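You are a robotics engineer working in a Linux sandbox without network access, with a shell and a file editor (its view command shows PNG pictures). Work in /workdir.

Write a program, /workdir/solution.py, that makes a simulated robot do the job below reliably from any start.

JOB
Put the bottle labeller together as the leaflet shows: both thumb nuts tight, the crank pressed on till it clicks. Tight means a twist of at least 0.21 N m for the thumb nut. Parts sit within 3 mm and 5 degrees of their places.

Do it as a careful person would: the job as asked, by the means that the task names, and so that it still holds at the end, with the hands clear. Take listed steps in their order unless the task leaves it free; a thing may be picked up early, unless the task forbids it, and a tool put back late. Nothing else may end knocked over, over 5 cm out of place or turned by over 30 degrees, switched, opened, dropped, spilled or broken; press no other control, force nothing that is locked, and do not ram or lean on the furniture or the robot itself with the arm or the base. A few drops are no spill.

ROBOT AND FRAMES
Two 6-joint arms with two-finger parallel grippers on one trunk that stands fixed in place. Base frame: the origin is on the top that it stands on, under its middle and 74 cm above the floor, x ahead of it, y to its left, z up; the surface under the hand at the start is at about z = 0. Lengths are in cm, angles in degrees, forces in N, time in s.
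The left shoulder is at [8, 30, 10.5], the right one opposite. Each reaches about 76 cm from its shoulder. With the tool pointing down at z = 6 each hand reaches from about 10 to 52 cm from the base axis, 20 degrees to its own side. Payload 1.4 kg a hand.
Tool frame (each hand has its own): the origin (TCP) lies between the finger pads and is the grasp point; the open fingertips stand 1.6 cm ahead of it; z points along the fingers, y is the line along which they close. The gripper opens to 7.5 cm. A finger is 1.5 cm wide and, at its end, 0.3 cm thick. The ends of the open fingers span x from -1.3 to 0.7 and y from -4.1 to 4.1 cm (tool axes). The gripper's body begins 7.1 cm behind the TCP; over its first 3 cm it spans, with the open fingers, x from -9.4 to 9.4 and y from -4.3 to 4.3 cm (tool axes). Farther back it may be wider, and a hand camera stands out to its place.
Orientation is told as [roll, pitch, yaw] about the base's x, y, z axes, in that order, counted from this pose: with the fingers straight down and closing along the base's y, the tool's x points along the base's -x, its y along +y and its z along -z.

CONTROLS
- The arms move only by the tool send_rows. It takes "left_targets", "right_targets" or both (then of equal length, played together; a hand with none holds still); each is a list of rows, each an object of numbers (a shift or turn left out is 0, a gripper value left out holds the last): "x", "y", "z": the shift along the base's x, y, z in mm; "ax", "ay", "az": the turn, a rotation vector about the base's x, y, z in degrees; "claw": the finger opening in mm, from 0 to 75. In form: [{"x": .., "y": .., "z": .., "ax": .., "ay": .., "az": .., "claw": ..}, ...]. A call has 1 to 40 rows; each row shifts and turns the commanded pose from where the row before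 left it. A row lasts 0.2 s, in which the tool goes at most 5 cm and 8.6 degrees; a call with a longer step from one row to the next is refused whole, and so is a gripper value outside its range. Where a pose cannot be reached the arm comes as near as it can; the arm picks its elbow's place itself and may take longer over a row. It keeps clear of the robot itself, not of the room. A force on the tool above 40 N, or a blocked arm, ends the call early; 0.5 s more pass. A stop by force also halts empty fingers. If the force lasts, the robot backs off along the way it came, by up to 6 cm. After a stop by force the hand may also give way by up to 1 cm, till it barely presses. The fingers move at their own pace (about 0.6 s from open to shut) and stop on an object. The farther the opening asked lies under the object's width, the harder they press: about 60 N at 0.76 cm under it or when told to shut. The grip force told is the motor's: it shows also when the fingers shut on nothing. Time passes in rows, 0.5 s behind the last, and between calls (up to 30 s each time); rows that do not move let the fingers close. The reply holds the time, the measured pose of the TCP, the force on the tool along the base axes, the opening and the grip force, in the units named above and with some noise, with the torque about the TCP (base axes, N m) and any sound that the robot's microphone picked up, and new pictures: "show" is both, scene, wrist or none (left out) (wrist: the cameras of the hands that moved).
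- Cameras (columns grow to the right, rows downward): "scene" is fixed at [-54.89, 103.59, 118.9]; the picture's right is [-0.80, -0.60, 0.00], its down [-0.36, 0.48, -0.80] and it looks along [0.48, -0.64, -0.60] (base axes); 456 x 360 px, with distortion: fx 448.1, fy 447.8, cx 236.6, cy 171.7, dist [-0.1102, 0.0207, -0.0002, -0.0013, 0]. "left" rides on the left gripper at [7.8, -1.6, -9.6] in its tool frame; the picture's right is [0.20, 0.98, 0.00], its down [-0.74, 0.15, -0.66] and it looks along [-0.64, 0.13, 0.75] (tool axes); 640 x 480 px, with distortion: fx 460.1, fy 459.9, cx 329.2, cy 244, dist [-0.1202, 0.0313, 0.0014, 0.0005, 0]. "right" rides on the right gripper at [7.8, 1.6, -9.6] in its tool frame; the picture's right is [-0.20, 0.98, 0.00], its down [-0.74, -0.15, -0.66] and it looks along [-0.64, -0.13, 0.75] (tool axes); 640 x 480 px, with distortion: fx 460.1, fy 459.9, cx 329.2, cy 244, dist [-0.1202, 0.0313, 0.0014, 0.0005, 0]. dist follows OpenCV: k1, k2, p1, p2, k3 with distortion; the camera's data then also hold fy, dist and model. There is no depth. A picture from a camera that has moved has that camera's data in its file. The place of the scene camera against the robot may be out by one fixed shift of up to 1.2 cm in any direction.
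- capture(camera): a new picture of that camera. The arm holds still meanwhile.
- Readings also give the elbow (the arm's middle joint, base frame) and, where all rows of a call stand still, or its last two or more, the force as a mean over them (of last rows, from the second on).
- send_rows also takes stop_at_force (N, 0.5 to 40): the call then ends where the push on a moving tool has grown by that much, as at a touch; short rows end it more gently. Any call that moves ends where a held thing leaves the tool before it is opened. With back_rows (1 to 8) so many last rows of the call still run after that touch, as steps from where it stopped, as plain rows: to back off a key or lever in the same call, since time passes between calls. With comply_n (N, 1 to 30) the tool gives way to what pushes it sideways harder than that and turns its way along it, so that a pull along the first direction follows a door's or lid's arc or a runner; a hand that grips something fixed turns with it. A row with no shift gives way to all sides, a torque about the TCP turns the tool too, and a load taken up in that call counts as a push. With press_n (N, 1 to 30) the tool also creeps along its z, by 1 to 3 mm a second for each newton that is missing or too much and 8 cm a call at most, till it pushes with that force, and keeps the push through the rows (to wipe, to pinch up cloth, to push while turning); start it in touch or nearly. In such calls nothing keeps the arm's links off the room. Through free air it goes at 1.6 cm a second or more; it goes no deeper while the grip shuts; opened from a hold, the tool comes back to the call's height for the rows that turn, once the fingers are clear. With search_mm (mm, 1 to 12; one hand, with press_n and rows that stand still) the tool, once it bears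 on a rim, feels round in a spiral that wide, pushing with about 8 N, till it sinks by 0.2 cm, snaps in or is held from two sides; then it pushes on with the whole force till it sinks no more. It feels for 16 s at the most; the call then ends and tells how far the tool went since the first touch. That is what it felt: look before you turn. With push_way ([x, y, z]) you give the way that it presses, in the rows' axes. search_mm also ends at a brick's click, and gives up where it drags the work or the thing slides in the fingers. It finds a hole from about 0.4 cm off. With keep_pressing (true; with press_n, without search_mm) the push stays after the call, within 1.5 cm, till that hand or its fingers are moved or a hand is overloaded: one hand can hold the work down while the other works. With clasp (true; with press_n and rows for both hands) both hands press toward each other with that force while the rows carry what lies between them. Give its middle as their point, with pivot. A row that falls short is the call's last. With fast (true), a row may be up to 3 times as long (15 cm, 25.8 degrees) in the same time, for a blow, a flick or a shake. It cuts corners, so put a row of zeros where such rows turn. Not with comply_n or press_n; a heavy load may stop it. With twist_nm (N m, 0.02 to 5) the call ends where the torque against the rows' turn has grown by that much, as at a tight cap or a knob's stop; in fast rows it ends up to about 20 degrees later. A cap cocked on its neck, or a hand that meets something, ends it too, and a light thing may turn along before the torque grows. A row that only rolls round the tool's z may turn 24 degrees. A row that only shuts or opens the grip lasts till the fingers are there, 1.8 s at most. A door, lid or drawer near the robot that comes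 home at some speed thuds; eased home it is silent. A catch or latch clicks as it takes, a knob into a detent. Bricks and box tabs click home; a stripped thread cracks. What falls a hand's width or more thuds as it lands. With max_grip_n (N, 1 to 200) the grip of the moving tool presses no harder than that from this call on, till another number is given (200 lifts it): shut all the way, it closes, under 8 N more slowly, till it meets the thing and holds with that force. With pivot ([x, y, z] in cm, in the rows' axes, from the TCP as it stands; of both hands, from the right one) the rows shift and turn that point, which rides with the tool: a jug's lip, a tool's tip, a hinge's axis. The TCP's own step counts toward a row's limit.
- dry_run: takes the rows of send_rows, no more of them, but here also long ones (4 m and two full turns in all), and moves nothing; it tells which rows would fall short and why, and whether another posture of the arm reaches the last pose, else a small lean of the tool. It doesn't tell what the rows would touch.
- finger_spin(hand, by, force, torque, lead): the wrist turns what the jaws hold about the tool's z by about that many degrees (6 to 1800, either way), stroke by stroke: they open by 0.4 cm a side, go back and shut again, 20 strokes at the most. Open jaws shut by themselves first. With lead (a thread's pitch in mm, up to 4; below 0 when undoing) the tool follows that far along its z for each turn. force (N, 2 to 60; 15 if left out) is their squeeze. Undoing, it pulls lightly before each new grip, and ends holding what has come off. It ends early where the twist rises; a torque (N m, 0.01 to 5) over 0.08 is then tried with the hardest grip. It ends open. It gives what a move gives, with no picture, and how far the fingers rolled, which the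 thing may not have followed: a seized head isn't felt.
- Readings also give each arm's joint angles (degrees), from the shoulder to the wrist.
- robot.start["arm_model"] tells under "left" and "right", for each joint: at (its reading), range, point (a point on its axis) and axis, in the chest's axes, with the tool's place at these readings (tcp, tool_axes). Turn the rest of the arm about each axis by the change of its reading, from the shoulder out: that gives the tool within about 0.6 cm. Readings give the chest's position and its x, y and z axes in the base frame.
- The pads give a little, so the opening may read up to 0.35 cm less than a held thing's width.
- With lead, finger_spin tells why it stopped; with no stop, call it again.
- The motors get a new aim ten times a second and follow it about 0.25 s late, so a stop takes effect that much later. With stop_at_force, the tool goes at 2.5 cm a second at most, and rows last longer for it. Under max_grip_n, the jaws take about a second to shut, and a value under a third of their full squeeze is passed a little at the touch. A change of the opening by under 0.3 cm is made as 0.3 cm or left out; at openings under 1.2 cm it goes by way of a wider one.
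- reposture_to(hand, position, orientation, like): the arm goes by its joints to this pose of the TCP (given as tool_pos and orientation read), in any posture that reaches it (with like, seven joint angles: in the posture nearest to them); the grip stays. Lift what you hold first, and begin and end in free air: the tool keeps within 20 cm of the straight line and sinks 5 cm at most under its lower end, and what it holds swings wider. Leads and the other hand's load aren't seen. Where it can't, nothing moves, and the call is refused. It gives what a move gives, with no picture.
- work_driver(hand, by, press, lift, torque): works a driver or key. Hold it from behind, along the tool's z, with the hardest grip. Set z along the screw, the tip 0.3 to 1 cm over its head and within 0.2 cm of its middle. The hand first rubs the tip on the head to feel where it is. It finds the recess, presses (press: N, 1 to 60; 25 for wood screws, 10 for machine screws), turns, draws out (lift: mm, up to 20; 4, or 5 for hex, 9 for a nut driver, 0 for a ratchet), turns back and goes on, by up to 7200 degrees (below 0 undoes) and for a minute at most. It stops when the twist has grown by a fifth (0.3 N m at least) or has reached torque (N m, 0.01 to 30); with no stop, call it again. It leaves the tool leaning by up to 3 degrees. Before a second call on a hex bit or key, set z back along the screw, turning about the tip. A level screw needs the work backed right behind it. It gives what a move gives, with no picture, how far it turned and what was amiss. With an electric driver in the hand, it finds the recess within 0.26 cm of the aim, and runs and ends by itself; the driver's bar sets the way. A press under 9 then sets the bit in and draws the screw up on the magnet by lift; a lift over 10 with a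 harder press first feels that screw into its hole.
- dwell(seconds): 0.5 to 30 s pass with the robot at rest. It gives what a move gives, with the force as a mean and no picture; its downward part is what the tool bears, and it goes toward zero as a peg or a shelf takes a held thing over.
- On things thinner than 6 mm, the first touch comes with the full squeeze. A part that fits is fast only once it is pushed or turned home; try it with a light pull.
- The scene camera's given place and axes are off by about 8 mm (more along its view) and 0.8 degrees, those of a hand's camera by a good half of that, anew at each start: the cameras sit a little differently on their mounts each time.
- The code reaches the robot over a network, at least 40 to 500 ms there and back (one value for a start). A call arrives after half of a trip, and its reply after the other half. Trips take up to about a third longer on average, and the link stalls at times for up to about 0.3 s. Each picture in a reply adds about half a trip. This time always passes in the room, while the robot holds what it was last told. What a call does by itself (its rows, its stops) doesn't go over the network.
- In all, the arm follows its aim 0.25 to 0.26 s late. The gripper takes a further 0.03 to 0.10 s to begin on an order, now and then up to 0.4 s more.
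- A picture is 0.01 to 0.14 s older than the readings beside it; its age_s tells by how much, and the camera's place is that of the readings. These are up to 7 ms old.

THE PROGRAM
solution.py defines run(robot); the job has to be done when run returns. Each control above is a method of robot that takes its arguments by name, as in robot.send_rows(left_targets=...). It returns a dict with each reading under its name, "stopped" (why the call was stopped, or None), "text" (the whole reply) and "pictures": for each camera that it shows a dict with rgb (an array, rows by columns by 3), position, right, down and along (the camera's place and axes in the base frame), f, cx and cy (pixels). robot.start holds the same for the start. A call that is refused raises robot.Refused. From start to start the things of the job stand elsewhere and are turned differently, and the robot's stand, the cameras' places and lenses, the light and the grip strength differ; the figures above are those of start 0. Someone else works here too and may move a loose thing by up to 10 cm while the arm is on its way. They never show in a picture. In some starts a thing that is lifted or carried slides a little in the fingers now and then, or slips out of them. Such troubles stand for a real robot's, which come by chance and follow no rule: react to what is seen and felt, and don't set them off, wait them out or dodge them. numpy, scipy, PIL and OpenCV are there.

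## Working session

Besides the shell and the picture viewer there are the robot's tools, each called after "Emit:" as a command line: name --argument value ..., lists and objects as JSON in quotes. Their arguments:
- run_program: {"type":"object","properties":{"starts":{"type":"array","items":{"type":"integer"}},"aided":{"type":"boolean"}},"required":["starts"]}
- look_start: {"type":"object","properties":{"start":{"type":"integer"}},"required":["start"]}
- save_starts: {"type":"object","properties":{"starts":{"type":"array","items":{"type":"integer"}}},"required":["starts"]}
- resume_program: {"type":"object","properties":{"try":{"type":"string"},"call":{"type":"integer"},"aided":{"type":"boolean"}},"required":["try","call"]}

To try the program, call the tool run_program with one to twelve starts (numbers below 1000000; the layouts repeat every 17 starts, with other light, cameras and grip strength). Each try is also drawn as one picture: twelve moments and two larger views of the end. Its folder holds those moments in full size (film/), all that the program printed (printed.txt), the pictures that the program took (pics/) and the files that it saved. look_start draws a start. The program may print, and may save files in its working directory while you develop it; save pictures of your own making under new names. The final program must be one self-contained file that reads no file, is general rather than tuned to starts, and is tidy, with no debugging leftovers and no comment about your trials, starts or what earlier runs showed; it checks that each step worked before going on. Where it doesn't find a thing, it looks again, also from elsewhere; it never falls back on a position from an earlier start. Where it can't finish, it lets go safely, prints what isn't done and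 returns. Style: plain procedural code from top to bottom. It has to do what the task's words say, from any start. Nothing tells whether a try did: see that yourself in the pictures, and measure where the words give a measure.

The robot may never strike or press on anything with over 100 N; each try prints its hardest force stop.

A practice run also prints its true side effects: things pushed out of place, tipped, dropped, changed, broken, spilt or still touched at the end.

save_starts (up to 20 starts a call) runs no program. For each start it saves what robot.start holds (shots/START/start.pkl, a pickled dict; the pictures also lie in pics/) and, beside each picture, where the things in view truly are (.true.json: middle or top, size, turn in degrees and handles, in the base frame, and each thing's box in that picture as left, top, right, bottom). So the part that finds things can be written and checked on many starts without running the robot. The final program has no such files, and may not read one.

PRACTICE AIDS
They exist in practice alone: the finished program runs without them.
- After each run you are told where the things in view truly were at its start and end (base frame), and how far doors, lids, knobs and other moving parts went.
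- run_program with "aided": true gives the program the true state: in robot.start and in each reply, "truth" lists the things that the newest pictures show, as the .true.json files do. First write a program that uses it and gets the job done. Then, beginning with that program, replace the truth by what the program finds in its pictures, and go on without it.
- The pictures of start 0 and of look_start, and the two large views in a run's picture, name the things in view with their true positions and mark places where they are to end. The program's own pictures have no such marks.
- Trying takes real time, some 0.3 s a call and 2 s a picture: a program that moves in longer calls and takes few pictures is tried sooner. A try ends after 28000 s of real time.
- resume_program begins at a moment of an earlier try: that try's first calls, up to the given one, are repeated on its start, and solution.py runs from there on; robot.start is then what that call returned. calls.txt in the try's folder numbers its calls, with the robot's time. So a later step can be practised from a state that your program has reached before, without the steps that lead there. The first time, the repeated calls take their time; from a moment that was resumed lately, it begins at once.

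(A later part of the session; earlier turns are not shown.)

```bash
cd /workdir && cat src/00_head.py src/10_arm.py src/20_shapes.py src/30_space.py src/40_moves.py
```

```text
"""Puts the bottle labeller together, in the order of its leaflet.

Lengths are in cm and angles in radians. Things are found by fitting the edges of their shapes to the
pictures of the hand cameras; the same pictures calibrate the arms against the deck and the boards.
"""
import cv2
import numpy as np
from numpy.linalg import inv, norm
from scipy.optimize import least_squares
from scipy.spatial import ConvexHull
from scipy.spatial.transform import Rotation

DOWN = np.diag([-1.0, 1.0, -1.0])
UP = np.array([0.0, 0.0, 1.0])
MIDDLE = np.array([32.0, 0.0, 0.0])
JOINT_LOW = np.array([-140, -80, 32, -88, -84, -118])
JOINT_HIGH = np.array([140, 112, 165, 88, 84, 118])
PARKED = {'right': np.radians([-22, -18, 88, 78, 0, 0]), 'left': np.radians([35, -18, 88, 78, 0, 0])}
ARM, THINGS, STATE = {}, {}, {}
# ---------------------------------------------------------------- arms

def turn(v):
    return cv2.Rodrigues(np.asarray(v, float))[0]


def turn_of(R):
    return Rotation.from_matrix(R).as_rotvec()


def about(axis, a):
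    """Rotations about a coordinate axis, for one angle or an array of angles."""
    a = np.asarray(a, float)
    R = np.zeros(a.shape + (3, 3))
    i, j = (axis + 1) % 3, (axis + 2) % 3
    R[..., axis, axis] = 1
    R[..., i, i] = R[..., j, j] = np.cos(a)
    R[..., j, i] = np.sin(a)
    R[..., i, j] = -np.sin(a)
    return R


def frame(R=np.eye(3), t=(0, 0, 0)):
    R, t = np.asarray(R, float), np.asarray(t, float)
    T = np.zeros(np.broadcast_shapes(R.shape[:-2], t.shape[:-1]) + (4, 4))
    T[..., :3, :3], T[..., :3, 3], T[..., 3, 3] = R, t, 1
    return T


def shift(x=0.0, y=0.0, z=0.0):
    return frame(t=(x, y, z))


def apply(T, P):
    return P @ np.swapaxes(T[..., :3, :3], -1, -2) + (T[:3, 3] if T.ndim == 2 else T[..., None, :3, 3])


def nudged(T, x, pivot):
    """The frame T shifted by x[:3] and turned by x[3:] about the pivot."""
    R = turn(x[3:])
    return frame(R, pivot + x[:3] - R @ pivot) @ T


def unit(v):
    return v / (norm(v, axis=-1, keepdims=True) + 1e-12)


def set_up_arm(hand, start):
    model = start['arm_model'][hand]
    at = np.radians(model['at'])
    point = np.array(model['point']) + start['chest position']
    tcp = np.array(model['tcp']) + start['chest position']
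    axes = np.array(model['tool_axes'])
    upper, fore = point[3] - point[1], point[4] - point[3]
    wrist = point[6] + axes[2] * ((point[5] - point[6]) @ axes[2])
    ARM[hand] = dict(
        base=np.r_[point[0, :2], point[1, 2]], out=norm((point[1] - point[0])[:2]),
        upper=norm(upper), fore=norm(fore), drop=norm(wrist - point[4]),
        tool=axes @ (tcp - wrist), bend=at[1] + at[3] - np.arccos(fore[2] / norm(fore)),
        fix=np.zeros(18), load=None)
    told = inv(read_pose(hand)) @ camera_pose(start['pictures'][hand])
    ARM[hand].update(aim=joints(hand), told=told, mount=told)


def forward(hand, q):
    """The tool's frame, and points and axes of the joints, for joint angles as they are read."""
    a = ARM[hand]
    q = np.asarray(q, float)
    spin = about(2, q[..., 0])
    out, side, up = spin[..., 0], spin[..., 1], spin[..., 2]

    def link(length, angle):
        return length * (np.sin(angle)[..., None] * out + np.cos(angle)[..., None] * up)

    shoulder = a['base'] + a['out'] * out
    elbow = shoulder + link(a['upper'], q[..., 1])
    knuckle = elbow + link(a['fore'], q[..., 1] + q[..., 2] - a['bend'])
    pitch = q[..., 1] + q[..., 2] + q[..., 3]
    wrist = knuckle + link(a['drop'], pitch)
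    R4 = spin @ about(1, pitch)
    R = R4 @ about(0, q[..., 4]) @ about(2, q[..., 5])
    points = np.stack([a['base'] + 0 * out, shoulder, elbow, knuckle, wrist, wrist], -2)
    axes = np.stack([up, side, side, side, R4[..., 0], R[..., 2]], -2)
    return frame(R, wrist + R @ a['tool']), points, axes


def inverse(hand, T):
    """Joint angles for a tool frame (or an array of them), and their margin to the limits in degrees."""
    a = ARM[hand]
    R = T[..., :3, :3]
    w = T[..., :3, 3] - R @ a['tool'] - a['base']
    q1 = np.arctan2(w[..., 1], w[..., 0])
    L = about(2, -q1) @ R
    q5 = -np.arcsin(np.clip(L[..., 1, 2], -1, 1))
    q6 = np.arctan2(L[..., 1, 0], L[..., 1, 1])
    pitch = np.arctan2(L[..., 0, 2], L[..., 2, 2]) % (2 * np.pi)
    r = np.hypot(w[..., 0], w[..., 1]) - a['out'] - a['drop'] * np.sin(pitch)
    z = w[..., 2] - a['drop'] * np.cos(pitch)
    c = (r * r + z * z - a['upper'] ** 2 - a['fore'] ** 2) / (2 * a['upper'] * a['fore'])
    e = np.arccos(np.clip(c, -1, 1))
    q2 = np.arctan2(r, z) - np.arctan2(a['fore'] * np.sin(e), a['upper'] + a['fore'] * np.cos(e))
    q = np.stack([q1, q2, e + a['bend'], pitch - q2 - e - a['bend'], q5, q6], -1)
    margin = np.minimum(np.degrees(q) - JOINT_LOW, JOINT_HIGH - np.degrees(q)).min(-1)
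    return q, np.where(np.abs(c) < 1, margin, -99.0)


def camera_pose(picture):
    axes = np.array([picture['right'], picture['down'], picture['along']]).T
    return frame(Rotation.from_matrix(axes).as_matrix(), picture['position'])


def read_pose(hand):
    reply = STATE['reply']
    R = Rotation.from_euler('xyz', reply[hand + '_orientation'], degrees=True).as_matrix()
    return frame(R @ DOWN, reply[hand + '_tool_pos'])


def joints(hand):
    return inverse(hand, read_pose(hand))[0]


def opening(hand):
    return STATE['reply'][hand + '_gripper_width']


def base_fix(hand):
    return nudged(np.eye(4), ARM[hand]['fix'][6:12], MIDDLE)


def tool_fix(hand):
    return nudged(np.eye(4), ARM[hand]['fix'][12:], np.zeros(3))


def true_pose(hand, q=None):
    """Where the tool truly is, by the calibration, when the joints read q."""
    q = joints(hand) if q is None else q
    return base_fix(hand) @ forward(hand, q + ARM[hand]['fix'][:6])[0] @ tool_fix(hand)


def solve(hand, T):
    """Joint readings that put the tool truly at T, and their margin to the limits."""
    q, margin = inverse(hand, inv(base_fix(hand)) @ T @ inv(tool_fix(hand)))
    q = q - ARM[hand]['fix'][:6]
    room = np.minimum(np.degrees(q) - JOINT_LOW, JOINT_HIGH - np.degrees(q)).min(-1)
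    return q, np.where(margin > -99, room, -99.0)


# ---------------------------------------------------------------- shapes
# A shape is made of upright cylinders (x, y, r, z0, z1) and boxes (x0, x1, y0, y1, z0, z1).
# Rings (x, y, r, z) and slots (x0, x1, y0, y1, z) are the rims of its holes.
# Its colour is two tints and their tolerance, and the range of its brightness, all against the table's white.
# Its ups are those of its own directions that may point upward where it lies.

def bore(r, height, y=0.0):
    return [(0, y, r, 0), (0, y, r, height)]


def leaning(*angles):
    return [(np.sin(a), 0, np.cos(a)) for a in np.radians(angles)]


BLACK, WHITE = (-0.03, -0.1, 0.16, -9, -0.55), (0.01, 0.02, 0.13, -0.8, 9)
BOARD = (-12.8, 12.8, -12.8, 12.8, 0, 0.8)
SHAPES = {
    'deck': dict(
        box=[(-7.97, 7.97, -12.55, 12.55, 0.08, 1.6), (-0.63, 4.71, -11.88, -10.16, 1.6, 2.98),
             (3.08, 4.02, -4.99, -4.05, 1.6, 6.93)],
        cyl=[(-4.97, y, 0.39, 1.6, 7.87) for y in (0.39, -3.21, -10.42)]
        + [(-4.97, -6.82, 0.69, 1.6, 6.82), (-4.97, -6.82, 0.38, 6.82, 8.89), (1.83, 7.18, 0.58, 1.6, 7.85),
           (1.83, 7.18, 0.38, 7.85, 9.5), (3.55, -4.52, 0.45, 6.93, 8.12)],
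        slot=[(0, 4.08, -11.32, -10.72, 2.98)], step=0.3),
    'left board': dict(box=[BOARD], step=0.4),
    'right board': dict(box=[BOARD], step=0.4),
    'holders': dict(
        box=[(-10.9, -7.1, y - 0.4, y + 0.4, 0.8, 1.6) for y in (-1.6, 5.4)]
        + [(x - 0.3, x + 0.3, y - 0.4, y + 0.4, 1.6, 2.2) for x in (-10.6, -7.4) for y in (-1.6, 5.4)]
        + [(x - 0.3, x + 0.3, -11, -7, 0.8, 1.8) for x in (6.9, 8.1)] + [(9.5, 10.5, -0.8, 0.2, 0.8, 2.0)],
        cyl=[(x, y, 0.33, 0.8, 2.2) for x, y in ((-1, -5.8), (-1.5, 2.3), (-1, 9.2), (5.8, -0.4))]),
    'leaflet': dict(box=[(0, 32.4, -21, 21, -0.4, 0)], step=0.6),
    'reel plate': dict(cyl=[(0, 0, 5, 0, 0.4), (0, 0, 1.85, 0.4, 2.2)], ring=bore(0.63, 2.2),
                       colour=(-0.47, -0.88, 0.25, -9, 9), ups=leaning(0, 12, 155, 180)),
    'label reel': dict(cyl=[(0, 0, 2.9, 0, 4.5)], ring=bore(1.9, 4.5) + bore(2.13, 4.5),
                       colour=(0.06, 0.2, 0.14, -1, 9), ups=leaning(0, 14, 90)),
    'reel cover': dict(cyl=[(0, 0, 1.85, 0, 0.6), (0, 0, 4, 0.6, 0.9), (0, 0, 1.29, 0.9, 2.2)], ring=bore(0.63, 2.2),
                       colour=BLACK, ups=leaning(0, 14, 155, 180)),
    'thumb nut': dict(cyl=[(0, 0, 0.8, 0, 0.58), (0, 0, 1.48, 0.58, 1.4)], ring=bore(0.41, 1.4),
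                      colour=(0.31, 1.3, 0.25, -9, 9), ups=leaning(0, 22, 45, 90, 160, 180)),
    'guide roller': dict(cyl=[(0, 0, 1.1, 0.04, 4.96)], ring=bore(0.48, 5), colour=WHITE,
                         ups=leaning(0, 90, 65, 45, 20)),
    'press roller': dict(cyl=[(0, 0, 1.6, 0.04, 4.96)], ring=bore(0.48, 5),
                         colour=(1.0, 1.25, 0.22, -9, 9), ups=leaning(0, 90, 65, 45, 20)),
    'bridge bar': dict(box=[(-1.3, 1.3, -6.8, 6.8, 0, 0.8)],
                       ring=[r for y in (-5.4, -1.8, 1.8, 5.4) for r in bore(0.46, 0.8, y)],
                       colour=(1.5, 0.88, 0.25, -9, 9), ups=[(0, 0, 1), (0, 0.15, 1), (0, 0.4, 1), (1, 0, 0)]),
    'peel plate': dict(box=[(-2, 2, -0.25, 0.25, 0, 5.6)], ups=[(0, 0, 1), (0, 1, 0)]),
    'winding spool': dict(cyl=[(0, 0, 2.6, 0, 0.3), (0, 0, 1.75, 0.3, 5.1), (0, 0, 2.6, 5.1, 5.4)],
                          slot=[(-0.54, 0.54, -0.54, 0.54, z) for z in (0, 5.4)],
                          colour=(-0.68, 0.15, 0.2, -9, 9), ups=leaning(0, 14, 90)),
    'crank': dict(cyl=[(0, 0, 1.2, 0, 1.9), (4, 0, 0.76, 1.8, 4.45)], box=[(0, 4.76, -0.64, 0.64, 1.2, 1.8)],
                  ring=[(0, 0, 0.48, 0)], colour=BLACK,
                  ups=[(0.1, 1, 0), (0.1, -1, 0), (-0.35, 0, 1), (0.6, 0, -1)]),
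}
HELD_ON_BOARD = {'bridge bar': shift(-9, 2, 1.6), 'peel plate': frame(about(2, np.pi / 2), (7.5, -9, 0.8))}

# The parts in the leaflet's order: x, y and z of the seat on the deck, and the height at which the part enters.
SEATS = {
    'reel plate': (1.83, 7.18, 1.6, 9.5), 'label reel': (1.83, 7.18, 2.0, 9.5), 'reel cover': (1.83, 7.18, 5.9, 9.5),
    'thumb nut 1': (1.83, 7.18, 8.1, 9.5), 'guide roller 1': (-4.97, 0.39, 1.6, 7.9),
    'guide roller 2': (-4.97, -3.21, 1.6, 7.9), 'press roller': (-4.97, -10.42, 1.6, 7.9),
    'bridge bar': (-4.97, -5.015, 6.8, 8.9), 'thumb nut 2': (-4.97, -6.82, 7.6, 8.9),
    'peel plate': (2.04, -11.02, 1.6, 3.0), 'winding spool': (3.55, -4.52, 1.6, 8.15), 'crank': (3.55, -4.52, 7.0, 8.15)}
HOVER = 1.6
FOUND = 0.33


# ---------------------------------------------------------------- free space

def shape_of(name):
    return SHAPES[name.rstrip(' 12')]


def corners(shape):
    """Points round the rims of a shape's solids."""
    if 'corners' not in shape:
        points = []
        for x, y, r, z0, z1 in shape.get('cyl', []):
            a = np.linspace(0, 2 * np.pi, 8 + 4 * int(r), endpoint=False)
            points += [(x + r * np.cos(b), y + r * np.sin(b), z) for b in a for z in (z0, z1)]
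        for x0, x1, y0, y1, z0, z1 in shape.get('box', []):
            points += [(x, y, z) for x in np.linspace(x0, x1, 3) for y in np.linspace(y0, y1, 5) for z in (z0, z1)]
        shape['corners'] = np.array(points)
    return shape['corners']


def middle_of(shape):
    return (corners(shape).min(0) + corners(shape).max(0)) / 2


def centre(name):
    return apply(THINGS[name], middle_of(shape_of(name)))


def gap_to_shape(shape, Q):
    gaps = []
    for x, y, r, z0, z1 in shape.get('cyl', []):
        gaps.append(np.c_[np.hypot(Q[:, 0] - x, Q[:, 1] - y) - r, np.maximum(z0 - Q[:, 2], Q[:, 2] - z1)])
    for box in shape.get('box', []):
        gaps.append(np.maximum(box[0::2] - Q, Q - box[1::2]))
    return np.min([norm(np.maximum(g, 0), axis=1) + np.minimum(g.max(1), 0) for g in gaps], 0)


def gap_to_things(P, skip=(), table=True):
    """Distance from each point to the table and to the things on it, exact up to 6 cm."""
    flat = P.reshape(-1, 3)
    gaps = flat[:, 2] - (STATE['unseen height'] if table else -20)
    for name, T in THINGS.items():
        if name not in skip:
            rim = apply(T, corners(shape_of(name)))
            low = np.flatnonzero(flat[:, 2] < rim[:, 2].max() + 6)
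            near = low[(np.abs(flat[low, :2] - rim[:, :2].mean(0)) < np.ptp(rim[:, :2], axis=0) / 2 + 7).all(1)]
            if len(near):
                gaps[near] = np.minimum(gaps[near], gap_to_shape(shape_of(name), apply(inv(T), flat[near])))
    return gaps.reshape(P.shape[:-1])


def gap_to_room(P):
    """Distance to the walls on the right, to the posts of the robot and to where the leaflet may be."""
    x, y, z = P[..., 0], P[..., 1], P[..., 2]
    gaps = [y + 70, np.maximum(y - STATE['wall'], 27 - x), np.hypot(x - 1, y) - 7]
    gaps += [np.maximum(np.hypot(x - a['base'][0], y - a['base'][1]) - 6.5, z - 15) for a in ARM.values()]
    if 'leaflet' not in THINGS:
        gaps.append(np.maximum(0.8 * (47 - x) + 0.58 * z, -37 - y))
    return np.min(gaps, 0)


def finger_balls():
    """Balls (x, y, z, r) that fill one finger, whose pad lies in the plane y = 0."""
    balls, z = [], 1.45
    while z > -7:
        r = np.interp(-z, [-1.6, 1.1, 5], [0.15, 0.39, 1.2])
        back = np.interp(-z, [-1.6, 1.3, 3.1, 5, 6.5], [-0.3, -3.0, -4.7, -7.6, -9.4])
        count = int((0.68 - back) / max(0.4, 1.7 * r)) + 1
        balls += [(x, r, z, r + 0.03 * (1.45 - z)) for x in np.linspace(back + r, 0.68 - r, count)]
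        z -= max(0.4, 1.5 * r)
    return np.array(balls)


FINGER_BALLS = finger_balls()
BODY_BALLS = np.array([(x, y, -9.0, 2.3) for x in (-7.6, -4.4, -1.2) for y in (-3, 0, 3)]
                      + [(-4.4, 0, -13, 3.8), (-4.4, 0, -17, 4.2)])


def hand_balls(hand, width):
    finger = FINGER_BALLS + (0, width / 2, 0, 0)
    eye = ARM[hand]['mount'][:3, 3]
    stalk = [np.r_[eye + (0.5, 0, -0.5), 2.2], np.r_[eye - (2.5, 0, 0), 1.2], np.r_[eye - (5, 0, 0), 1.2]]
    return np.vstack([finger, finger * (1, -1, 1, 1), BODY_BALLS, stalk])


def clearance(hand, q, width, skip=(), load=None):
    """The least gap round the hand, and round the points of its load, at each of the postures q."""
    balls = hand_balls(hand, width)
    if load is not None:
        balls = np.vstack([balls, np.c_[load, np.zeros(len(load))]])
    P = apply(true_pose(hand, q), balls[:, :3])
    _, links, axes = forward(hand, q)
    shoulder, upper = links[:, None, 1], links[:, None, 2] - links[:, None, 1]
    along = np.clip(((P - shoulder) * upper).sum(-1) / (upper * upper).sum(-1), 0, 1)
    to_arm = norm(P - shoulder - along[..., None] * upper, axis=-1) - 4
    gaps = np.minimum(np.minimum(gap_to_things(P, skip), gap_to_room(P)), to_arm) - balls[:, 3]
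    motors = np.stack([links[:, 3], links[:, 4] - 6 * axes[:, 4]], 1)
    return np.minimum(gaps.min(1), np.minimum(gap_to_things(motors, skip), gap_to_room(motors)).min(1) - 4.8)


# ---------------------------------------------------------------- moving

class Trouble(Exception):
    """A step did not go as planned; the scene has to be looked at again."""


def call(control, **arguments):
    STATE['reply'] = getattr(STATE['robot'], control)(**arguments)
    return STATE['reply']


def send(hand, path, claw=None, **options):
    """Plays a path of joint aims as rows. Returns whether it ran to its end."""
    path = np.vstack([ARM[hand]['aim'], path])
    T = forward(hand, path)[0]
    steps = np.c_[10 * np.diff(T[:, :3, 3], axis=0),
                  np.degrees(turn_of(T[1:, :3, :3] @ np.swapaxes(T[:-1, :3, :3], 1, 2)))]
    rows = [dict(zip(('x', 'y', 'z', 'ax', 'ay', 'az'), step.tolist())) for step in steps]
    if claw is not None:
        rows[0]['claw'] = float(np.clip(10 * claw, 0, 75))
    for first in range(0, len(rows), 40):
        reply = call('send_rows', **{hand + '_targets': rows[first:first + 40]}, **options)
        if reply['stopped'] or any('out of reach' in key for key in reply):
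            ARM[hand]['aim'] = joints(hand)
            return False
    ARM[hand]['aim'] = path[-1]
    return True


def set_claw(hand, width, **options):
    send(hand, [ARM[hand]['aim']] * 2, claw=width, **options)


def paced(hand, knots):
    """A path through these postures, in rows that start and end gently."""
    dense = np.vstack([np.linspace(a, b, 12)[1:] for a, b in zip(knots[:-1], knots[1:])])
    dense = np.vstack([knots[0], dense])
    T = forward(hand, dense)[0]
    swing = norm(turn_of(T[1:, :3, :3] @ np.swapaxes(T[:-1, :3, :3], 1, 2)), axis=1)
    effort = np.maximum(norm(np.diff(T[:, :3, 3], axis=0), axis=1) / 2.0, swing / 0.085)
    effort = np.r_[0, np.cumsum(np.maximum(effort, np.abs(np.diff(dense, axis=0)).max(1) / 0.085) + 1e-6)]
    s = np.linspace(0, 1, int(1.1 * effort[-1]) + 3)[1:]
    s = (s * s * (3 - 2 * s) + s) / 2 * effort[-1]
    return np.stack([np.interp(s, effort, column) for column in dense.T], 1)


def load_points(hand):
    load = ARM[hand]['load']
    if load:
        rim = corners(shape_of(load['name']))
        return apply(load['pose'], np.vstack([rim, rim[::3] * (0.5, 0.5, 1), rim[:2] * (0, 0, 1)]))


def route(hand, goal, width):
    """A path to the goal posture that keeps clear of everything known, or None."""
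    start, load, lift = ARM[hand]['aim'], load_points(hand), np.radians([0, -1, 0, 0, 0, 0])
    ends = clearance(hand, np.array([start, goal]), width, load=load)
    routes = [[start, start + a * lift, goal + b * lift, goal]
              for a, b in sorted(((a, b) for a in (0, 6, 13, 24) for b in (0, 6, 13, 24)), key=sum)]
    random = np.random.default_rng(0)
    for _ in range(60):
        via = (start + goal) / 2 + np.radians(random.normal([0, -15, 0, 0, 0, 0], [10, 15, 15, 15, 15, 15]))
        via = np.clip(via, np.radians(JOINT_LOW + 5), np.radians(JOINT_HIGH - 5))
        routes.append([start, start + random.choice([0, 8]) * lift, via, goal + random.choice([0, 8]) * lift, goal])
    best, best_room = None, -np.inf
    for knots in routes:
        path = paced(hand, knots)
        T = forward(hand, np.vstack([start, path]))[0][:, :3, 3]
        needed = np.minimum(1.8, np.minimum(ends[0] + 0.15 * norm(T[1:] - T[0], axis=1),
                                            ends[1] + 0.15 * norm(T[1:] - T[-1], axis=1)) - 0.2)
        gaps = clearance(hand, path, width, load=load)
        room = (gaps - needed).min()
        if room >= 0:
            return path
        if room > best_room and gaps.min() > min(0.6, ends.min() - 0.2):
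            best, best_room = path, room
    return best


def travel(hand, goal, width=None):
    """Goes to a posture. The fingers close to the width before it, or open to it afterwards."""
    if width and width < opening(hand) - 0.3:
        set_claw(hand, width)
    if norm(true_pose(hand)[:3, 3] - aimed(hand)[:3, 3]) > 1.5:
        note('resync', hand, off=miss(hand, aimed(hand), np.zeros(3)))
        ARM[hand]['aim'] = joints(hand)
    path = route(hand, goal, opening(hand))
    if path is None:
        raise Trouble('no free way for the %s hand' % hand)
    if not send(hand, path):
        raise Trouble('the %s hand was stopped on its way' % hand)
    if width and width > opening(hand) + 0.3:
        set_claw(hand, width)


def aimed(hand):
    return true_pose(hand, ARM[hand]['aim'])


def slide(hand, T, pace=1.0, **options):
    """Moves the aim in a straight line to the true pose T."""
    here = aimed(hand)
    way = change(here, T, here[:3, 3])
    count = int(max(norm(way[:3]) / pace, norm(way[3:]) / 0.05)) + 1
    q, margin = solve(hand, np.array([nudged(here, way * (i + 1) / count, here[:3, 3]) for i in range(count)]))
    if margin.min() < -1.5:
        raise Trouble('the %s hand cannot reach that far' % hand)
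    if not send(hand, q, **options):
        raise Trouble('the %s hand was stopped' % hand)


def miss(hand, T, point):
    """The shift and turn that would take the tool to T, as they show at a point that rides with the tool."""
    here = true_pose(hand)
    return change(here, T, apply(here, point))


def correct(hand, x, point, pace=0.5):
    slide(hand, nudged(aimed(hand), x, apply(aimed(hand), point)), pace)


def push(hand, depth):
    correct(hand, np.r_[0, 0, -depth, 0, 0, 0], np.zeros(3), 0.3)


def home_in(hand, T, way, heights, point=np.zeros(3)):
    """Goes to each of the heights over T, along the way, making up for what the soft joints fall short."""
    for height in heights:
        x = miss(hand, shift(*height * way) @ T, point)
        along = x[:3] @ way * way
        correct(hand, np.r_[along + 0.8 * (x[:3] - along), 0.6 * x[3:]], point)


def rise(hand, way=UP, least=2.0):
    """Backs off along the way till the hand and its load are clear of things, as far as the arm reaches."""
    here, heights = aimed(hand), np.arange(0.5, 14, 0.5)
    q, margin = solve(hand, frame(t=heights[:, None] * way) @ here)
    count = np.argmin(np.r_[margin > 0, False])
    if count:
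        gaps = clearance(hand, q[:count], opening(hand), load=load_points(hand))
        last = np.argmax(np.minimum(gaps, 1.5) - 9 * (heights[:count] < least) + 0.001 * np.minimum(heights[:count], least))
        slide(hand, shift(*heights[last] * way) @ here, 0.6)


def park(hand):
    if np.abs(ARM[hand]['aim'] - PARKED[hand]).max() > 0.05:
        travel(hand, PARKED[hand])


def make_room(hand):
    park('left' if hand == 'right' else 'right')
```

```bash
cd /workdir && cat src/50_seeing.py src/60_finding.py
```

```text
# ---------------------------------------------------------------- seeing

WIDTH, HEIGHT = 700, 530
FINGER_EDGES = [[(0.68, 0.29, 1.56), (0.68, 0.78, -1.1), (0.68, 2.42, -5.05)],
                [(0.55, 0, 1.6), (-0.25, 0, 1.58), (-0.5, 0, 1.42), (-1.45, 0, 0.48), (-3.0, 0.06, -1.28),
                 (-4.65, 0.2, -3.08)]]
FINGER_PIECES = [
    [(x, y, 1.6) for x in (0.68, -0.3) for y in (0, 0.29)] + [(x, y, -1.1) for x in (0.68, -2.9) for y in (0, 0.78)],
    [(x, y, -1.1) for x in (0.68, -2.9) for y in (0, 0.78)] + [(x, 2.65, -5.5) for x in (0.68, -6.8)]
    + [(x, y, -7.2) for x in (0.68, -8.2) for y in (0.3, 2.65)]]
BODY_PIECE = [(x, y, z) for x in (-9.4, 1.0) for y in (-6, 6) for z in (-6.3, -10)]
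HULLS = [np.unique(ConvexHull(p).equations.round(5), axis=0) for p in FINGER_PIECES + [BODY_PIECE]]


def make_view(hand, picture):
    """An undistorted picture as brightness and two tints, with the state of the hand that took it."""
    f, cx, cy = picture['f'], picture['cx'], picture['cy']
    lens = np.array([[f, 0, cx], [0, picture['fy'], cy], [0, 0, 1]])
    ideal = np.array([[f, 0, cx + 30], [0, f, cy + 25], [0, 0, 1]])
    mx, my = cv2.initUndistortRectifyMap(lens, np.array(picture['dist']), None, ideal, (WIDTH, HEIGHT), cv2.CV_32FC1)
    rgb = cv2.remap(picture['rgb'], mx, my, cv2.INTER_CUBIC, borderMode=cv2.BORDER_REPLICATE)
    r, g, b = cv2.split(np.log(cv2.GaussianBlur(rgb.astype(np.float32), (0, 0), 0.8) + 20))
    rows, columns = picture['rgb'].shape[:2]
    view = dict(hand=hand, f=f, c=ideal[:2, 2], width=opening(hand), load=ARM[hand]['load'],
                q=inverse(hand, camera_pose(picture) @ inv(ARM[hand]['told']))[0],
                image=np.dstack([(r + g + b) / 3, 1.5 * (r - g), 1.5 * ((r + g) / 2 - b)]), rgb=rgb,
                inside=(mx > 3) & (my > 3) & (mx < columns - 4) & (my < rows - 4))
    place_view(view)
    return view


def place_view(view):
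    view['tool'] = true_pose(view['hand'], view['q'])
    view['T'] = view['tool'] @ ARM[view['hand']]['mount']


def look(hand):
    return make_view(hand, STATE['robot'].capture(camera=hand)['pictures'][hand])


def project(view, P):
    c = (P - view['T'][:3, 3]) @ view['T'][:3, :3]
    return view['f'] * c[..., :2] / np.maximum(c[..., 2:], 0.5) + view['c']


def pixel(image, u):
    """The image's values at the pixels u, and zero outside it."""
    column, row = np.rint(u[..., 0]).astype(int), np.rint(u[..., 1]).astype(int)
    inside = (column >= 0) & (column < WIDTH) & (row >= 0) & (row < HEIGHT)
    return image[row * inside, column * inside] * inside


def segment(a, b, step):
    a, b = np.array(a, float), np.array(b, float)
    count = max(2, int(norm(b - a) / step))
    return np.c_[a + (np.arange(count)[:, None] + 0.5) / count * (b - a), np.tile(unit(b - a), (count, 1))]


def circle(x, y, r, z, step):
    a = np.linspace(0, 2 * np.pi, max(12, int(2 * np.pi * r / step)), endpoint=False)
    return np.c_[x + r * np.cos(a), y + r * np.sin(a), z + 0 * a, -np.sin(a), np.cos(a), 0 * a]


def edges(shape, eye):
    """Points and tangents along a shape's sharp edges, and along its round sides as seen from the eye."""
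    step = shape.get('step', 0.2)
    if 'edges' not in shape:
        found = [circle(x, y, r, z, step) for x, y, r, *ends in shape.get('cyl', []) + shape.get('ring', [])
                 for z in ends]
        for x0, x1, y0, y1, *ends in shape.get('box', []) + shape.get('slot', []):
            rim = [(x0, y0), (x1, y0), (x1, y1), (x0, y1)]
            found += [segment(rim[i - 1] + (z,), rim[i] + (z,), step) for i in range(4) for z in ends]
            found += [segment(p + (ends[0],), p + (ends[1],), step) for p in rim if len(ends) == 2]
        shape['edges'] = np.vstack(found)
    found = [shape['edges']]
    for x, y, r, z0, z1 in shape.get('cyl', []):
        away = np.hypot(eye[0] - x, eye[1] - y)
        for side in (-1, 1) if away > r else ():
            a = np.arctan2(eye[1] - y, eye[0] - x) + side * np.arccos(r / away)
            foot = (x + r * np.cos(a), y + r * np.sin(a))
            found.append(segment(foot + (z0,), foot + (z1,), step))
    return np.vstack(found)


def behind_shape(shape, Q, eye, shrink):
    """Which of the points Q the shape hides from the eye, all in the shape's frame."""
    D, hidden = eye - Q + 1e-9, np.zeros(len(Q), bool)
    for x, y, r, z0, z1 in shape.get('cyl', []):
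        p, a = Q[:, :2] - (x, y), (D[:, :2] ** 2).sum(1)
        b = (p * D[:, :2]).sum(1) / a
        half = np.sqrt(np.maximum(b * b - ((p * p).sum(1) - (r - shrink) ** 2) / a, 0))
        low, high = (z0 + shrink - Q[:, 2]) / D[:, 2], (z1 - shrink - Q[:, 2]) / D[:, 2]
        enter = np.maximum(np.maximum(-b - half, np.minimum(low, high)), 0)
        hidden |= enter < np.minimum(np.minimum(-b + half, np.maximum(low, high)), 1)
    for box in shape.get('box', []):
        low, high = (np.add(box[0::2], shrink) - Q) / D, (np.subtract(box[1::2], shrink) - Q) / D
        hidden |= np.maximum(np.minimum(low, high).max(1), 0) < np.minimum(np.maximum(low, high).min(1), 1)
    return hidden


def behind_hand(hand, width, Q):
    """Which of the points Q, in the tool's frame, the hand hides from its own camera."""
    eye, hidden = ARM[hand]['mount'][:3, 3], np.zeros(len(Q), bool)
    for hull, side, out in [(h, s, width / 2) for h in HULLS[:2] for s in (-1, 1)] + [(HULLS[2], 1, 0)]:
        p, e = Q * (1, side, 1) - (0, out, 0), eye * (1, side, 1) - (0, out, 0)
        rate = (e - p) @ hull[:, :3].T + 1e-9
        s = (0.08 - p @ hull[:, :3].T - hull[:, 3]) / rate
        hidden |= np.maximum(np.where(rate < 0, s, 0).max(1), 0) < np.minimum(np.where(rate > 0, s, 1).min(1), 1)
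    return hidden


def behind_things(view, P, name):
    """Which of the points P are hidden by things other than the named one."""
    eye, hidden = view['T'][:3, 3], np.zeros(len(P), bool)
    others = dict(THINGS)
    if view['load']:
        others[view['load']['name']] = view['tool'] @ view['load']['pose']
    u = project(view, P)
    for other, T in others.items():
        if other != name and len(P):
            box = project(view, apply(T, corners(shape_of(other))))
            near = ((u > box.min(0) - 15) & (u < box.max(0) + 15)).all(1) & ~hidden
            if near.any():
                hidden[near] = behind_shape(shape_of(other), apply(inv(T), P[near]), apply(inv(T), eye), 0.12)
    return hidden


def own_edges(view, name, T):
    """Points and tangents of the edges that the thing itself does not hide."""
    eye = apply(inv(T), view['T'][:3, 3])
    E = edges(shape_of(name), eye)
    E = E[~behind_shape(shape_of(name), E[:, :3], eye, 0.012)]
    return apply(T, E[:, :3]), E[:, 3:] @ T[:3, :3].T


def normals(view, P, tangents):
    u = project(view, P)
    return u, unit((project(view, P + 0.01 * tangents) - u)[..., ::-1] * (-1, 1))


def outline(view, name, T):
    """The edge points of a thing that should show in a view, their pixels and their normals there."""
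    P, tangents = own_edges(view, name, T)
    u, n = normals(view, P, tangents)
    shows = pixel(view['inside'], u) & ((P - view['T'][:3, 3]) @ view['T'][:3, 2] > 2)
    shows[shows] = ~behind_hand(view['hand'], view['width'], apply(inv(view['tool']), P[shows]))
    shows[shows] = ~behind_things(view, P[shows], name)
    return P[shows], u[shows], n[shows]


def match(view, u, n, reach, faint=0.04):
    """Offsets along the normals to the nearest clear edge in the picture, and how clear each is."""
    s = np.arange(-int(reach) - 2, int(reach) + 3, dtype=np.float32)
    profile = 0
    for aside in (-1.2, 0, 1.2):
        at = (u[:, None] + s[:, None] * n[:, None] + aside * (n[:, ::-1] * (1, -1))[:, None]).astype(np.float32)
        profile = profile + cv2.remap(view['image'], at[..., 0], at[..., 1], cv2.INTER_LINEAR,
                                      borderMode=cv2.BORDER_REPLICATE) / 3
    slope = norm(profile[:, 2:] - profile[:, :-2], axis=2) / 2
    a, b, c, s = slope[:, :-2], slope[:, 1:-1], slope[:, 2:], s[2:-2]
    merit = ((b >= a) & (b > c)) * b / (b + faint) * np.exp(-0.5 * (s / (0.7 * reach)) ** 2)
    best = np.arange(len(u)), merit.argmax(1)
    a, b, c = a[best], b[best], c[best]
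    offset = s[best[1]] + np.clip(0.5 * (a - c) / (a - 2 * b + c - 1e-9), -0.5, 0.5)
    return offset, (merit[best] > 0) * b * b / (b * b + 0.02 ** 2)


def slopes(view, P, n, pivot):
    """How far each edge moves along its normal in the picture, per shift and turn about the pivot."""
    c = (P - view['T'][:3, 3]) @ view['T'][:3, :3]
    g = view['f'] / c[:, 2:] * np.c_[n, -(n * c[:, :2]).sum(1) / c[:, 2]] @ view['T'][:3, :3].T
    return np.c_[g, np.cross(P - pivot, g)]


def change(A, B, pivot):
    """The shift and turn about the pivot that take frame A to frame B."""
    M = B @ inv(A)
    return np.concatenate([apply(M, pivot) - pivot, turn_of(M[:3, :3])])


def fit(name, T, views, reaches, spread, slack=1.5, axes=np.eye(3)):
    """Refines a thing's pose on its edges in the views.

    The spread is how far the pose may be off, as six deviations along the axes. Each view may also
    be off by some pixels of slack. Returns the pose, the share of edges found, their number and the
    information that they give.
    """
    middle, first, size = middle_of(shape_of(name)), T, 6 + 2 * len(views)
    stiff = np.diag(np.r_[spread, np.repeat(slack * np.ones(len(views)), 2)] ** -2.0)
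    stiff[:6, :6] = np.kron(np.eye(2), axes) @ stiff[:6, :6] @ np.kron(np.eye(2), axes.T)
    offsets = np.zeros((len(views), 2))
    for reach in reaches:
        pivot, rows, misses, weights = apply(T, middle), [], [], []
        for i, view in enumerate(views):
            P, u, n = outline(view, name, T)
            if len(P) > 3:
                miss, weight = match(view, u + offsets[i], n, reach)
                row = np.zeros((len(P), size))
                row[:, :6], row[:, 6 + 2 * i:8 + 2 * i] = slopes(view, P, n, pivot), n
                rows.append(row), misses.append(miss), weights.append(weight)
        if not rows:
            return T, 0.0, 0, np.zeros((6, 6))
        J, miss, weight = np.vstack(rows), np.concatenate(misses), np.concatenate(weights)
        drift, x = np.r_[change(first, T, pivot), offsets.ravel()], np.zeros(size)
        for _ in range(5):
            w = weight / (1 + ((miss - J @ x) / (0.35 * reach)) ** 2) ** 2 / max(1.5, 0.5 * reach) ** 2
            information = J.T @ (J * w[:, None])
            x = np.linalg.solve(information + stiff, J.T @ (w * miss) - stiff @ drift)
        T, offsets = nudged(T, x[:6], pivot), offsets + x[6:].reshape(-1, 2)
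    share = np.mean(weight * np.exp(-0.5 * (miss - J @ x) ** 2))
    return T, share, len(miss), information[:6, :6]


def fit_mount(view):
    """Finds where the camera truly sits on its hand, from the edges of the fingers."""
    hand = view['hand']
    lines = [(np.array(line) + (0, view['width'] / 2, 0)) * (1, side, 1) for line in FINGER_EDGES for side in (-1, 1)]
    E = np.vstack([segment(a, b, 0.1) for line in lines for a, b in zip(line[:-1], line[1:])])
    told = mount = ARM[hand]['told']
    stiff = np.diag(np.repeat([0.5, 0.005], 3) ** -2.0)
    for reach in (40, 30, 20, 12, 8, 5, 3, 2, 2):
        camera, eye = dict(view, T=mount), mount[:3, 3]
        u, n = normals(camera, E[:, :3], E[:, 3:])
        shows = (u[:, 0] > 40) & (u[:, 0] < WIDTH - 40) & (u[:, 1] < HEIGHT - 40)
        miss, weight = match(camera, u[shows], n[shows], reach, faint=0.25)
        J, x = -slopes(camera, E[shows, :3], n[shows], eye), np.zeros(6)
        for _ in range(8):
            w = weight / (1 + ((miss - J @ x) / (0.3 * reach)) ** 2) ** 2 / (0.8 * reach) ** 2
            x = np.linalg.solve(J.T @ (J * w[:, None]) + stiff, J.T @ (w * miss) - stiff @ change(told, mount, eye))
        mount = nudged(mount, x, eye)
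    return mount, np.mean(np.abs(miss - J @ x) < 1)


# ---------------------------------------------------------------- finding things

def open_view(view):
    """The part of the picture that the hand leaves free."""
    if 'open' not in view:
        mask, camera = view['inside'].astype(np.uint8), dict(view, T=ARM[view['hand']]['mount'])
        for piece in [(np.array(p) + (0, view['width'] / 2, 0)) * (1, s, 1) for p in FINGER_PIECES for s in (-1, 1)]:
            cv2.fillConvexPoly(mask, cv2.convexHull(project(camera, piece).astype(np.int32)), 0)
        mask[HEIGHT - 70:] = 0
        view['open'] = cv2.erode(mask, np.ones((9, 9), np.uint8))
    return view['open']


def edge_maps(view, tolerance):
    """For each of eight directions, how clear an edge of that direction lies within the tolerance."""
    key = ('edges', tolerance)
    if key not in view:
        image = cv2.GaussianBlur(view['image'], (0, 0), 1.0)
        gx, gy = (cv2.Sobel(image, cv2.CV_32F, *order) / 8 for order in ((1, 0), (0, 1)))
        a, b = (gx * gx - gy * gy).sum(2), 2 * (gx * gy).sum(2)
        power = np.hypot(a, b) + 1e-9
        clear = power / (power + 0.015 ** 2) * open_view(view)
        disc = cv2.getStructuringElement(cv2.MORPH_ELLIPSE, (2 * tolerance + 1,) * 2)
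        maps = []
        for angle in np.arange(8) * np.pi / 4:
            along = np.maximum((a * np.cos(angle) + b * np.sin(angle)) / power, 0) ** 2
            maps.append(cv2.dilate(cv2.blur((255 * clear * along).astype(np.uint8), (3, 3)), disc))
        view[key] = np.array(maps)
    return view[key]


def rate_places(name, R, places, views, tolerance):
    """How well the views show a thing's edges, if it is turned by R and has its middle at each of the places."""
    total, count, middle = np.zeros(len(places)), np.zeros(len(places)), places.mean(0)
    for view in views:
        P, tangents = own_edges(view, name, frame(R, middle - R @ middle_of(shape_of(name))))
        few = np.linspace(0, len(P) - 1, min(len(P), 9 * tolerance + 10)).astype(int)
        n = normals(view, P[few], tangents[few])[1]
        direction = np.rint(np.arctan2(n[:, 1], n[:, 0]) * 8 / np.pi).astype(int) % 8
        u = project(view, P[few] + (places - middle)[:, None])
        at = np.clip(u[..., 1], 0, HEIGHT - 1).astype(int) * WIDTH + np.clip(u[..., 0], 0, WIDTH - 1).astype(int)
        found = edge_maps(view, tolerance).take(at + direction * WIDTH * HEIGHT) * colour_map(view, name).take(at)
        total += found.mean(1) / 255
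        count += open_view(view).take(at).mean(1)
    return total / (count + 0.3)


def balance_white(views):
    """Takes the brightest quarter of one camera's pictures for white."""
    samples = [view['image'][open_view(view) > 0][::20] for view in views]
    bright = np.vstack([s[s[:, 0] > np.percentile(s[:, 0], 75)] for s in samples])
    ARM[views[0]['hand']]['white'] = np.median(bright, 0)


def colour_map(view, name, within=7):
    """Marks the pixels that lie near a patch of the thing's colour."""
    colour = shape_of(name).get('colour')
    if (colour, within) not in view:
        near = np.ones((HEIGHT, WIDTH), np.uint8)
        if colour:
            image = view['image'] - ARM[view['hand']]['white']
            tint, (tolerance, darkest, lightest) = np.array(colour[:2]), colour[2:]
            share = np.clip(image[..., 1:] @ tint / (tint @ tint), 0.55, 1.25)
            near = (norm(image[..., 1:] - share[..., None] * tint, axis=2) < tolerance) & \
                   (image[..., 0] > darkest) & (image[..., 0] < lightest)
            near = cv2.erode(near.astype(np.uint8), np.ones((3, 3), np.uint8))
        view[colour, within] = cv2.dilate(near, np.ones((2 * within + 1,) * 2, np.uint8))
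    return view[colour, within]


def grid(x0, x1, y0, y1, step=0.5):
    return np.mgrid[x0:x1 + 0.01:step, y0:y1 + 0.01:step].reshape(2, -1).T


def best_poses(name, options, tolerance, count):
    """The best rated poses, apart from one another, among options of a turn, places for the middle and views."""
    rated = []
    for R, places, views in options:
        rates = rate_places(name, R, places, views, tolerance)
        for _ in range(2):
            i = rates.argmax()
            rated.append((rates[i], R, places[i]))
            rates[norm(places - places[i], axis=1) < 2] = 0
    chosen = []
    for _, R, place in sorted(rated, key=lambda entry: -entry[0]):
        if len(chosen) < count and sum(norm(place - other) < 2 for _, other in chosen) < 3:
            chosen.append((R, place))
    return [frame(R, place - R @ middle_of(shape_of(name))) for R, place in chosen]


def ground(xy):
    """The height of the table, a board or the deck's plate at these places."""
    height = np.zeros(xy.shape[:-1])
    for name in LANDMARKS:
        if name in THINGS:
            plate, T = SHAPES[name]['box'][0], THINGS[name]
            on = (np.abs((xy - T[:2, 3]) @ T[:2, :2]) < (plate[1], plate[3])).all(-1)
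            height[on] = plate[5]
    return height


def upright(up):
    """The least turn that makes this direction point upward."""
    up = unit(np.array(up, float))
    axis = np.cross(up, UP)
    return turn(np.arccos(np.clip(up[2], -1, 1)) * (unit(axis) if norm(axis) > 1e-6 else np.array([1.0, 0, 0])))


def resting_options(name, ups, xy, views):
    """Each way in which a part may lie, with the places of its middle when it rests at each of xy."""
    shape, options = shape_of(name), []
    rim, blocks = corners(shape) - middle_of(shape), np.unique(xy // 10, axis=0, return_inverse=True)[1].ravel()
    blocks = [(blocks == i, views_of(np.r_[xy[blocks == i].mean(0), 2], views, 5, 3)) for i in set(blocks)]
    for up in ups:
        sweep = np.ptp(rim, axis=0).max() / 2 * (np.hypot(up[0], up[1]) if is_round(shape) else 1)
        for yaw in np.linspace(0, 2 * np.pi, max(1, int(9 * sweep)), endpoint=False):
            R = about(2, yaw) @ upright(up)
            points = rim @ R.T
            points = points[np.argsort(points[:, 2])[:len(points) // 2]]
            places = np.c_[xy, (ground(xy[:, None] + 0.9 * points[:, :2]) - points[:, 2]).max(1)]
            options += [(R, places[among], near) for among, near in blocks]
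    return options


def is_round(shape):
    return 'box' not in shape


def agreement(name, T, views):
    """The share of a part's outline, over all views, that lies beside its colour."""
    hits = [pixel(colour_map(view, name, 5), outline(view, name, T)[1]) for view in views]
    return np.concatenate(hits).mean() if sum(map(len, hits)) else 0.0


def views_of(point, views, count=5, size=1):
    """Those of the views that show the surroundings of a point best."""
    around = point + size * np.vstack([np.eye(3), -np.eye(3)])
    merits = [pixel(open_view(view), project(view, around)).mean() / norm(point - view['T'][:3, 3])
              * ((point - view['T'][:3, 3]) @ view['T'][:3, 2] > 5) for view in views]
    return [views[i] for i in np.argsort(merits)[::-1][:count] if merits[i] > 0.008]


def refine(name, T, views, reaches=(12, 8, 5, 3, 2, 2)):
    """Fits a part to the views that show it. Returns its pose and how well it fits."""
    views = views_of(apply(T, middle_of(shape_of(name))), views)
    T, share, count, _ = fit(name, T, views, reaches, [1, 1, 0.5, 0.3, 0.3, 0.3])
    return T, share * agreement(name, T, views) * count / (count + 15) if count else 0.0


def likely_places(name, views, xy):
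    """Those of the places that are free and that have edges and the part's colour near them in most views."""
    places = np.c_[xy, ground(xy) + 1.2]
    likely, shown = np.zeros(len(xy)), np.zeros(len(xy))
    for view in views:
        if 'busy' not in view:
            view['busy'] = cv2.dilate((edge_maps(view, 5).max(0) > 130).astype(np.uint8), np.ones((45, 45), np.uint8))
        u = project(view, places)
        free = pixel(open_view(view), u) * ((places - view['T'][:3, 3]) @ view['T'][:3, 2] > 5)
        likely += free * pixel(colour_map(view, name, 30) & view['busy'], u)
        shown += free
    return xy[(likely > 0.55 * shown) & (gap_to_things(places, skip=[name, 'holders', *LANDMARKS]) > 0.3)]


def search(name, views, xy):
    """The pose of a part over the places xy that fits the views best, and how well it fits."""
    xy, ups, best = likely_places(name, views, xy), shape_of(name)['ups'], (None, 0.0)
    for stage in range(3):
        if stage == 0:
            starts = [THINGS['right board'] @ HELD_ON_BOARD[name]] if name in HELD_ON_BOARD else []
        else:
            starts = best_poses(name, resting_options(name, ups[:2] if stage == 1 else ups[2:], xy, views), 5, 6)
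        for T, score in [refine(name, T, views) for T in starts]:
            if score > best[1] and gap_to_things(apply(T, middle_of(shape_of(name))), skip=[name, 'holders']) > 0.1:
                best = T, score
        if best[1] > 0.52:
            break
    return best


# ---------------------------------------------------------------- calibration

LANDMARKS = {'deck': (26, 44, -30, -4), 'right board': (24, 44, -56, -36), 'left board': (22, 44, 2, 26)}


def sight(name, view, starts, reaches):
    """Fits a landmark in one view. A good fit is kept as a sighting, for the calibration."""
    fits = [fit(name, T, [view], reaches, [2, 2, 2, 0.06, 0.06, 0.06], slack=0.01) for T in starts]
    T, share, count, information = max(fits, key=lambda found: found[1] * found[2] / (found[2] + 40))
    if share < 0.5 or count < 70:
        return None
    pivot = apply(T, middle_of(shape_of(name)))
    spread = inv(information + 1e-3 * np.eye(6))
    eye = view['T'][:3, 3]
    lever = np.eye(6)
    lever[:3, 3:] = np.cross(np.eye(3), pivot - eye).T
    spread = 4 * spread + lever @ np.diag(np.repeat([0.06, 0.003], 3) ** 2) @ lever.T
    STATE['sightings'] = [s for s in STATE['sightings'] if s['view'] is not view or s['name'] != name]
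    STATE['sightings'].append(dict(name=name, view=view, seen=inv(view['T']) @ T, weight=np.linalg.cholesky(inv(spread)).T))
    return T


def calibrate(views):
    """Finds the offsets of the arms, and the places of the landmarks on the table, that fit all sightings."""
    names = sorted({s['name'] for s in STATE['sightings']})
    spread = np.tile(np.repeat([0.03, 0.03, 0.5, 0.02, 0.08, 0.005], 3), 2)

    def misfit(x):
        ARM['left']['fix'], ARM['right']['fix'] = x[:18], x[18:36]
        for name, (px, py, yaw) in zip(names, x[36:].reshape(-1, 3)):
            THINGS[name] = frame(about(2, yaw), (px, py, 0))
        misses = [x[:36] / spread]
        for hand in ARM:
            own = [s for s in STATE['sightings'] if s['view']['hand'] == hand]
            q = np.array([s['view']['q'] for s in own] + [PARKED[hand]])
            tools = true_pose(hand, q)
            misses.append((tools - forward(hand, q)[0])[:, :3, 3].mean(0) / 0.3)
            for s, camera in zip(own, tools @ ARM[hand]['mount']):
                miss = s['weight'] @ change(THINGS[s['name']], camera @ s['seen'], centre(s['name']))
                misses.append(miss / (1 + miss @ miss / 25) ** 0.35)
        return np.concatenate(misses)

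    places = [(*THINGS[name][:2, 3], np.arctan2(THINGS[name][1, 0], THINGS[name][0, 0])) for name in names]
    first = np.r_[ARM['left']['fix'], ARM['right']['fix'], np.ravel(places)]
    misfit(least_squares(misfit, first, x_scale=np.r_[spread, [1, 1, 0.03] * len(names)], max_nfev=8).x)
    for view in views:
        place_view(view)


def find_landmark(name, views):
    """Looks for a landmark in the views of one hand, till three of them agree on it."""
    x0, x1, y0, y1 = LANDMARKS[name]
    expected = centre(name) if name in THINGS else np.array([(x0 + x1) / 2, (y0 + y1) / 2, 0])
    points = np.c_[grid(-12, 12, -12, 12, 3), np.zeros(81)] + expected * (1, 1, 0)
    found = []
    for view in sorted(views, key=lambda v: -pixel(open_view(v), project(v, points)).mean())[:6]:
        height = middle_of(shape_of(name))[2]
        places = np.array([(x, y, height + z) for x, y in grid(x0, x1, y0, y1, 0.8) for z in (-1.2, 0, 1.2)])
        options = [(about(2, yaw), places, [view]) for yaw in np.radians(np.arange(-28, 29, 4))]
        T = sight(name, view, best_poses(name, options, 7, 5), (20, 14, 9, 6, 4, 3, 2))
        if T is not None:
            found.append(T)
            if sum(norm(T[:3, 3] - other[:3, 3]) < 4 for other in found) >= 3:
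                break
    if found:
        typical = min(found, key=lambda T: sum(norm(T[:3, 3] - other[:3, 3]) for other in found))
        THINGS.setdefault(name, typical)
    return bool(found)
```

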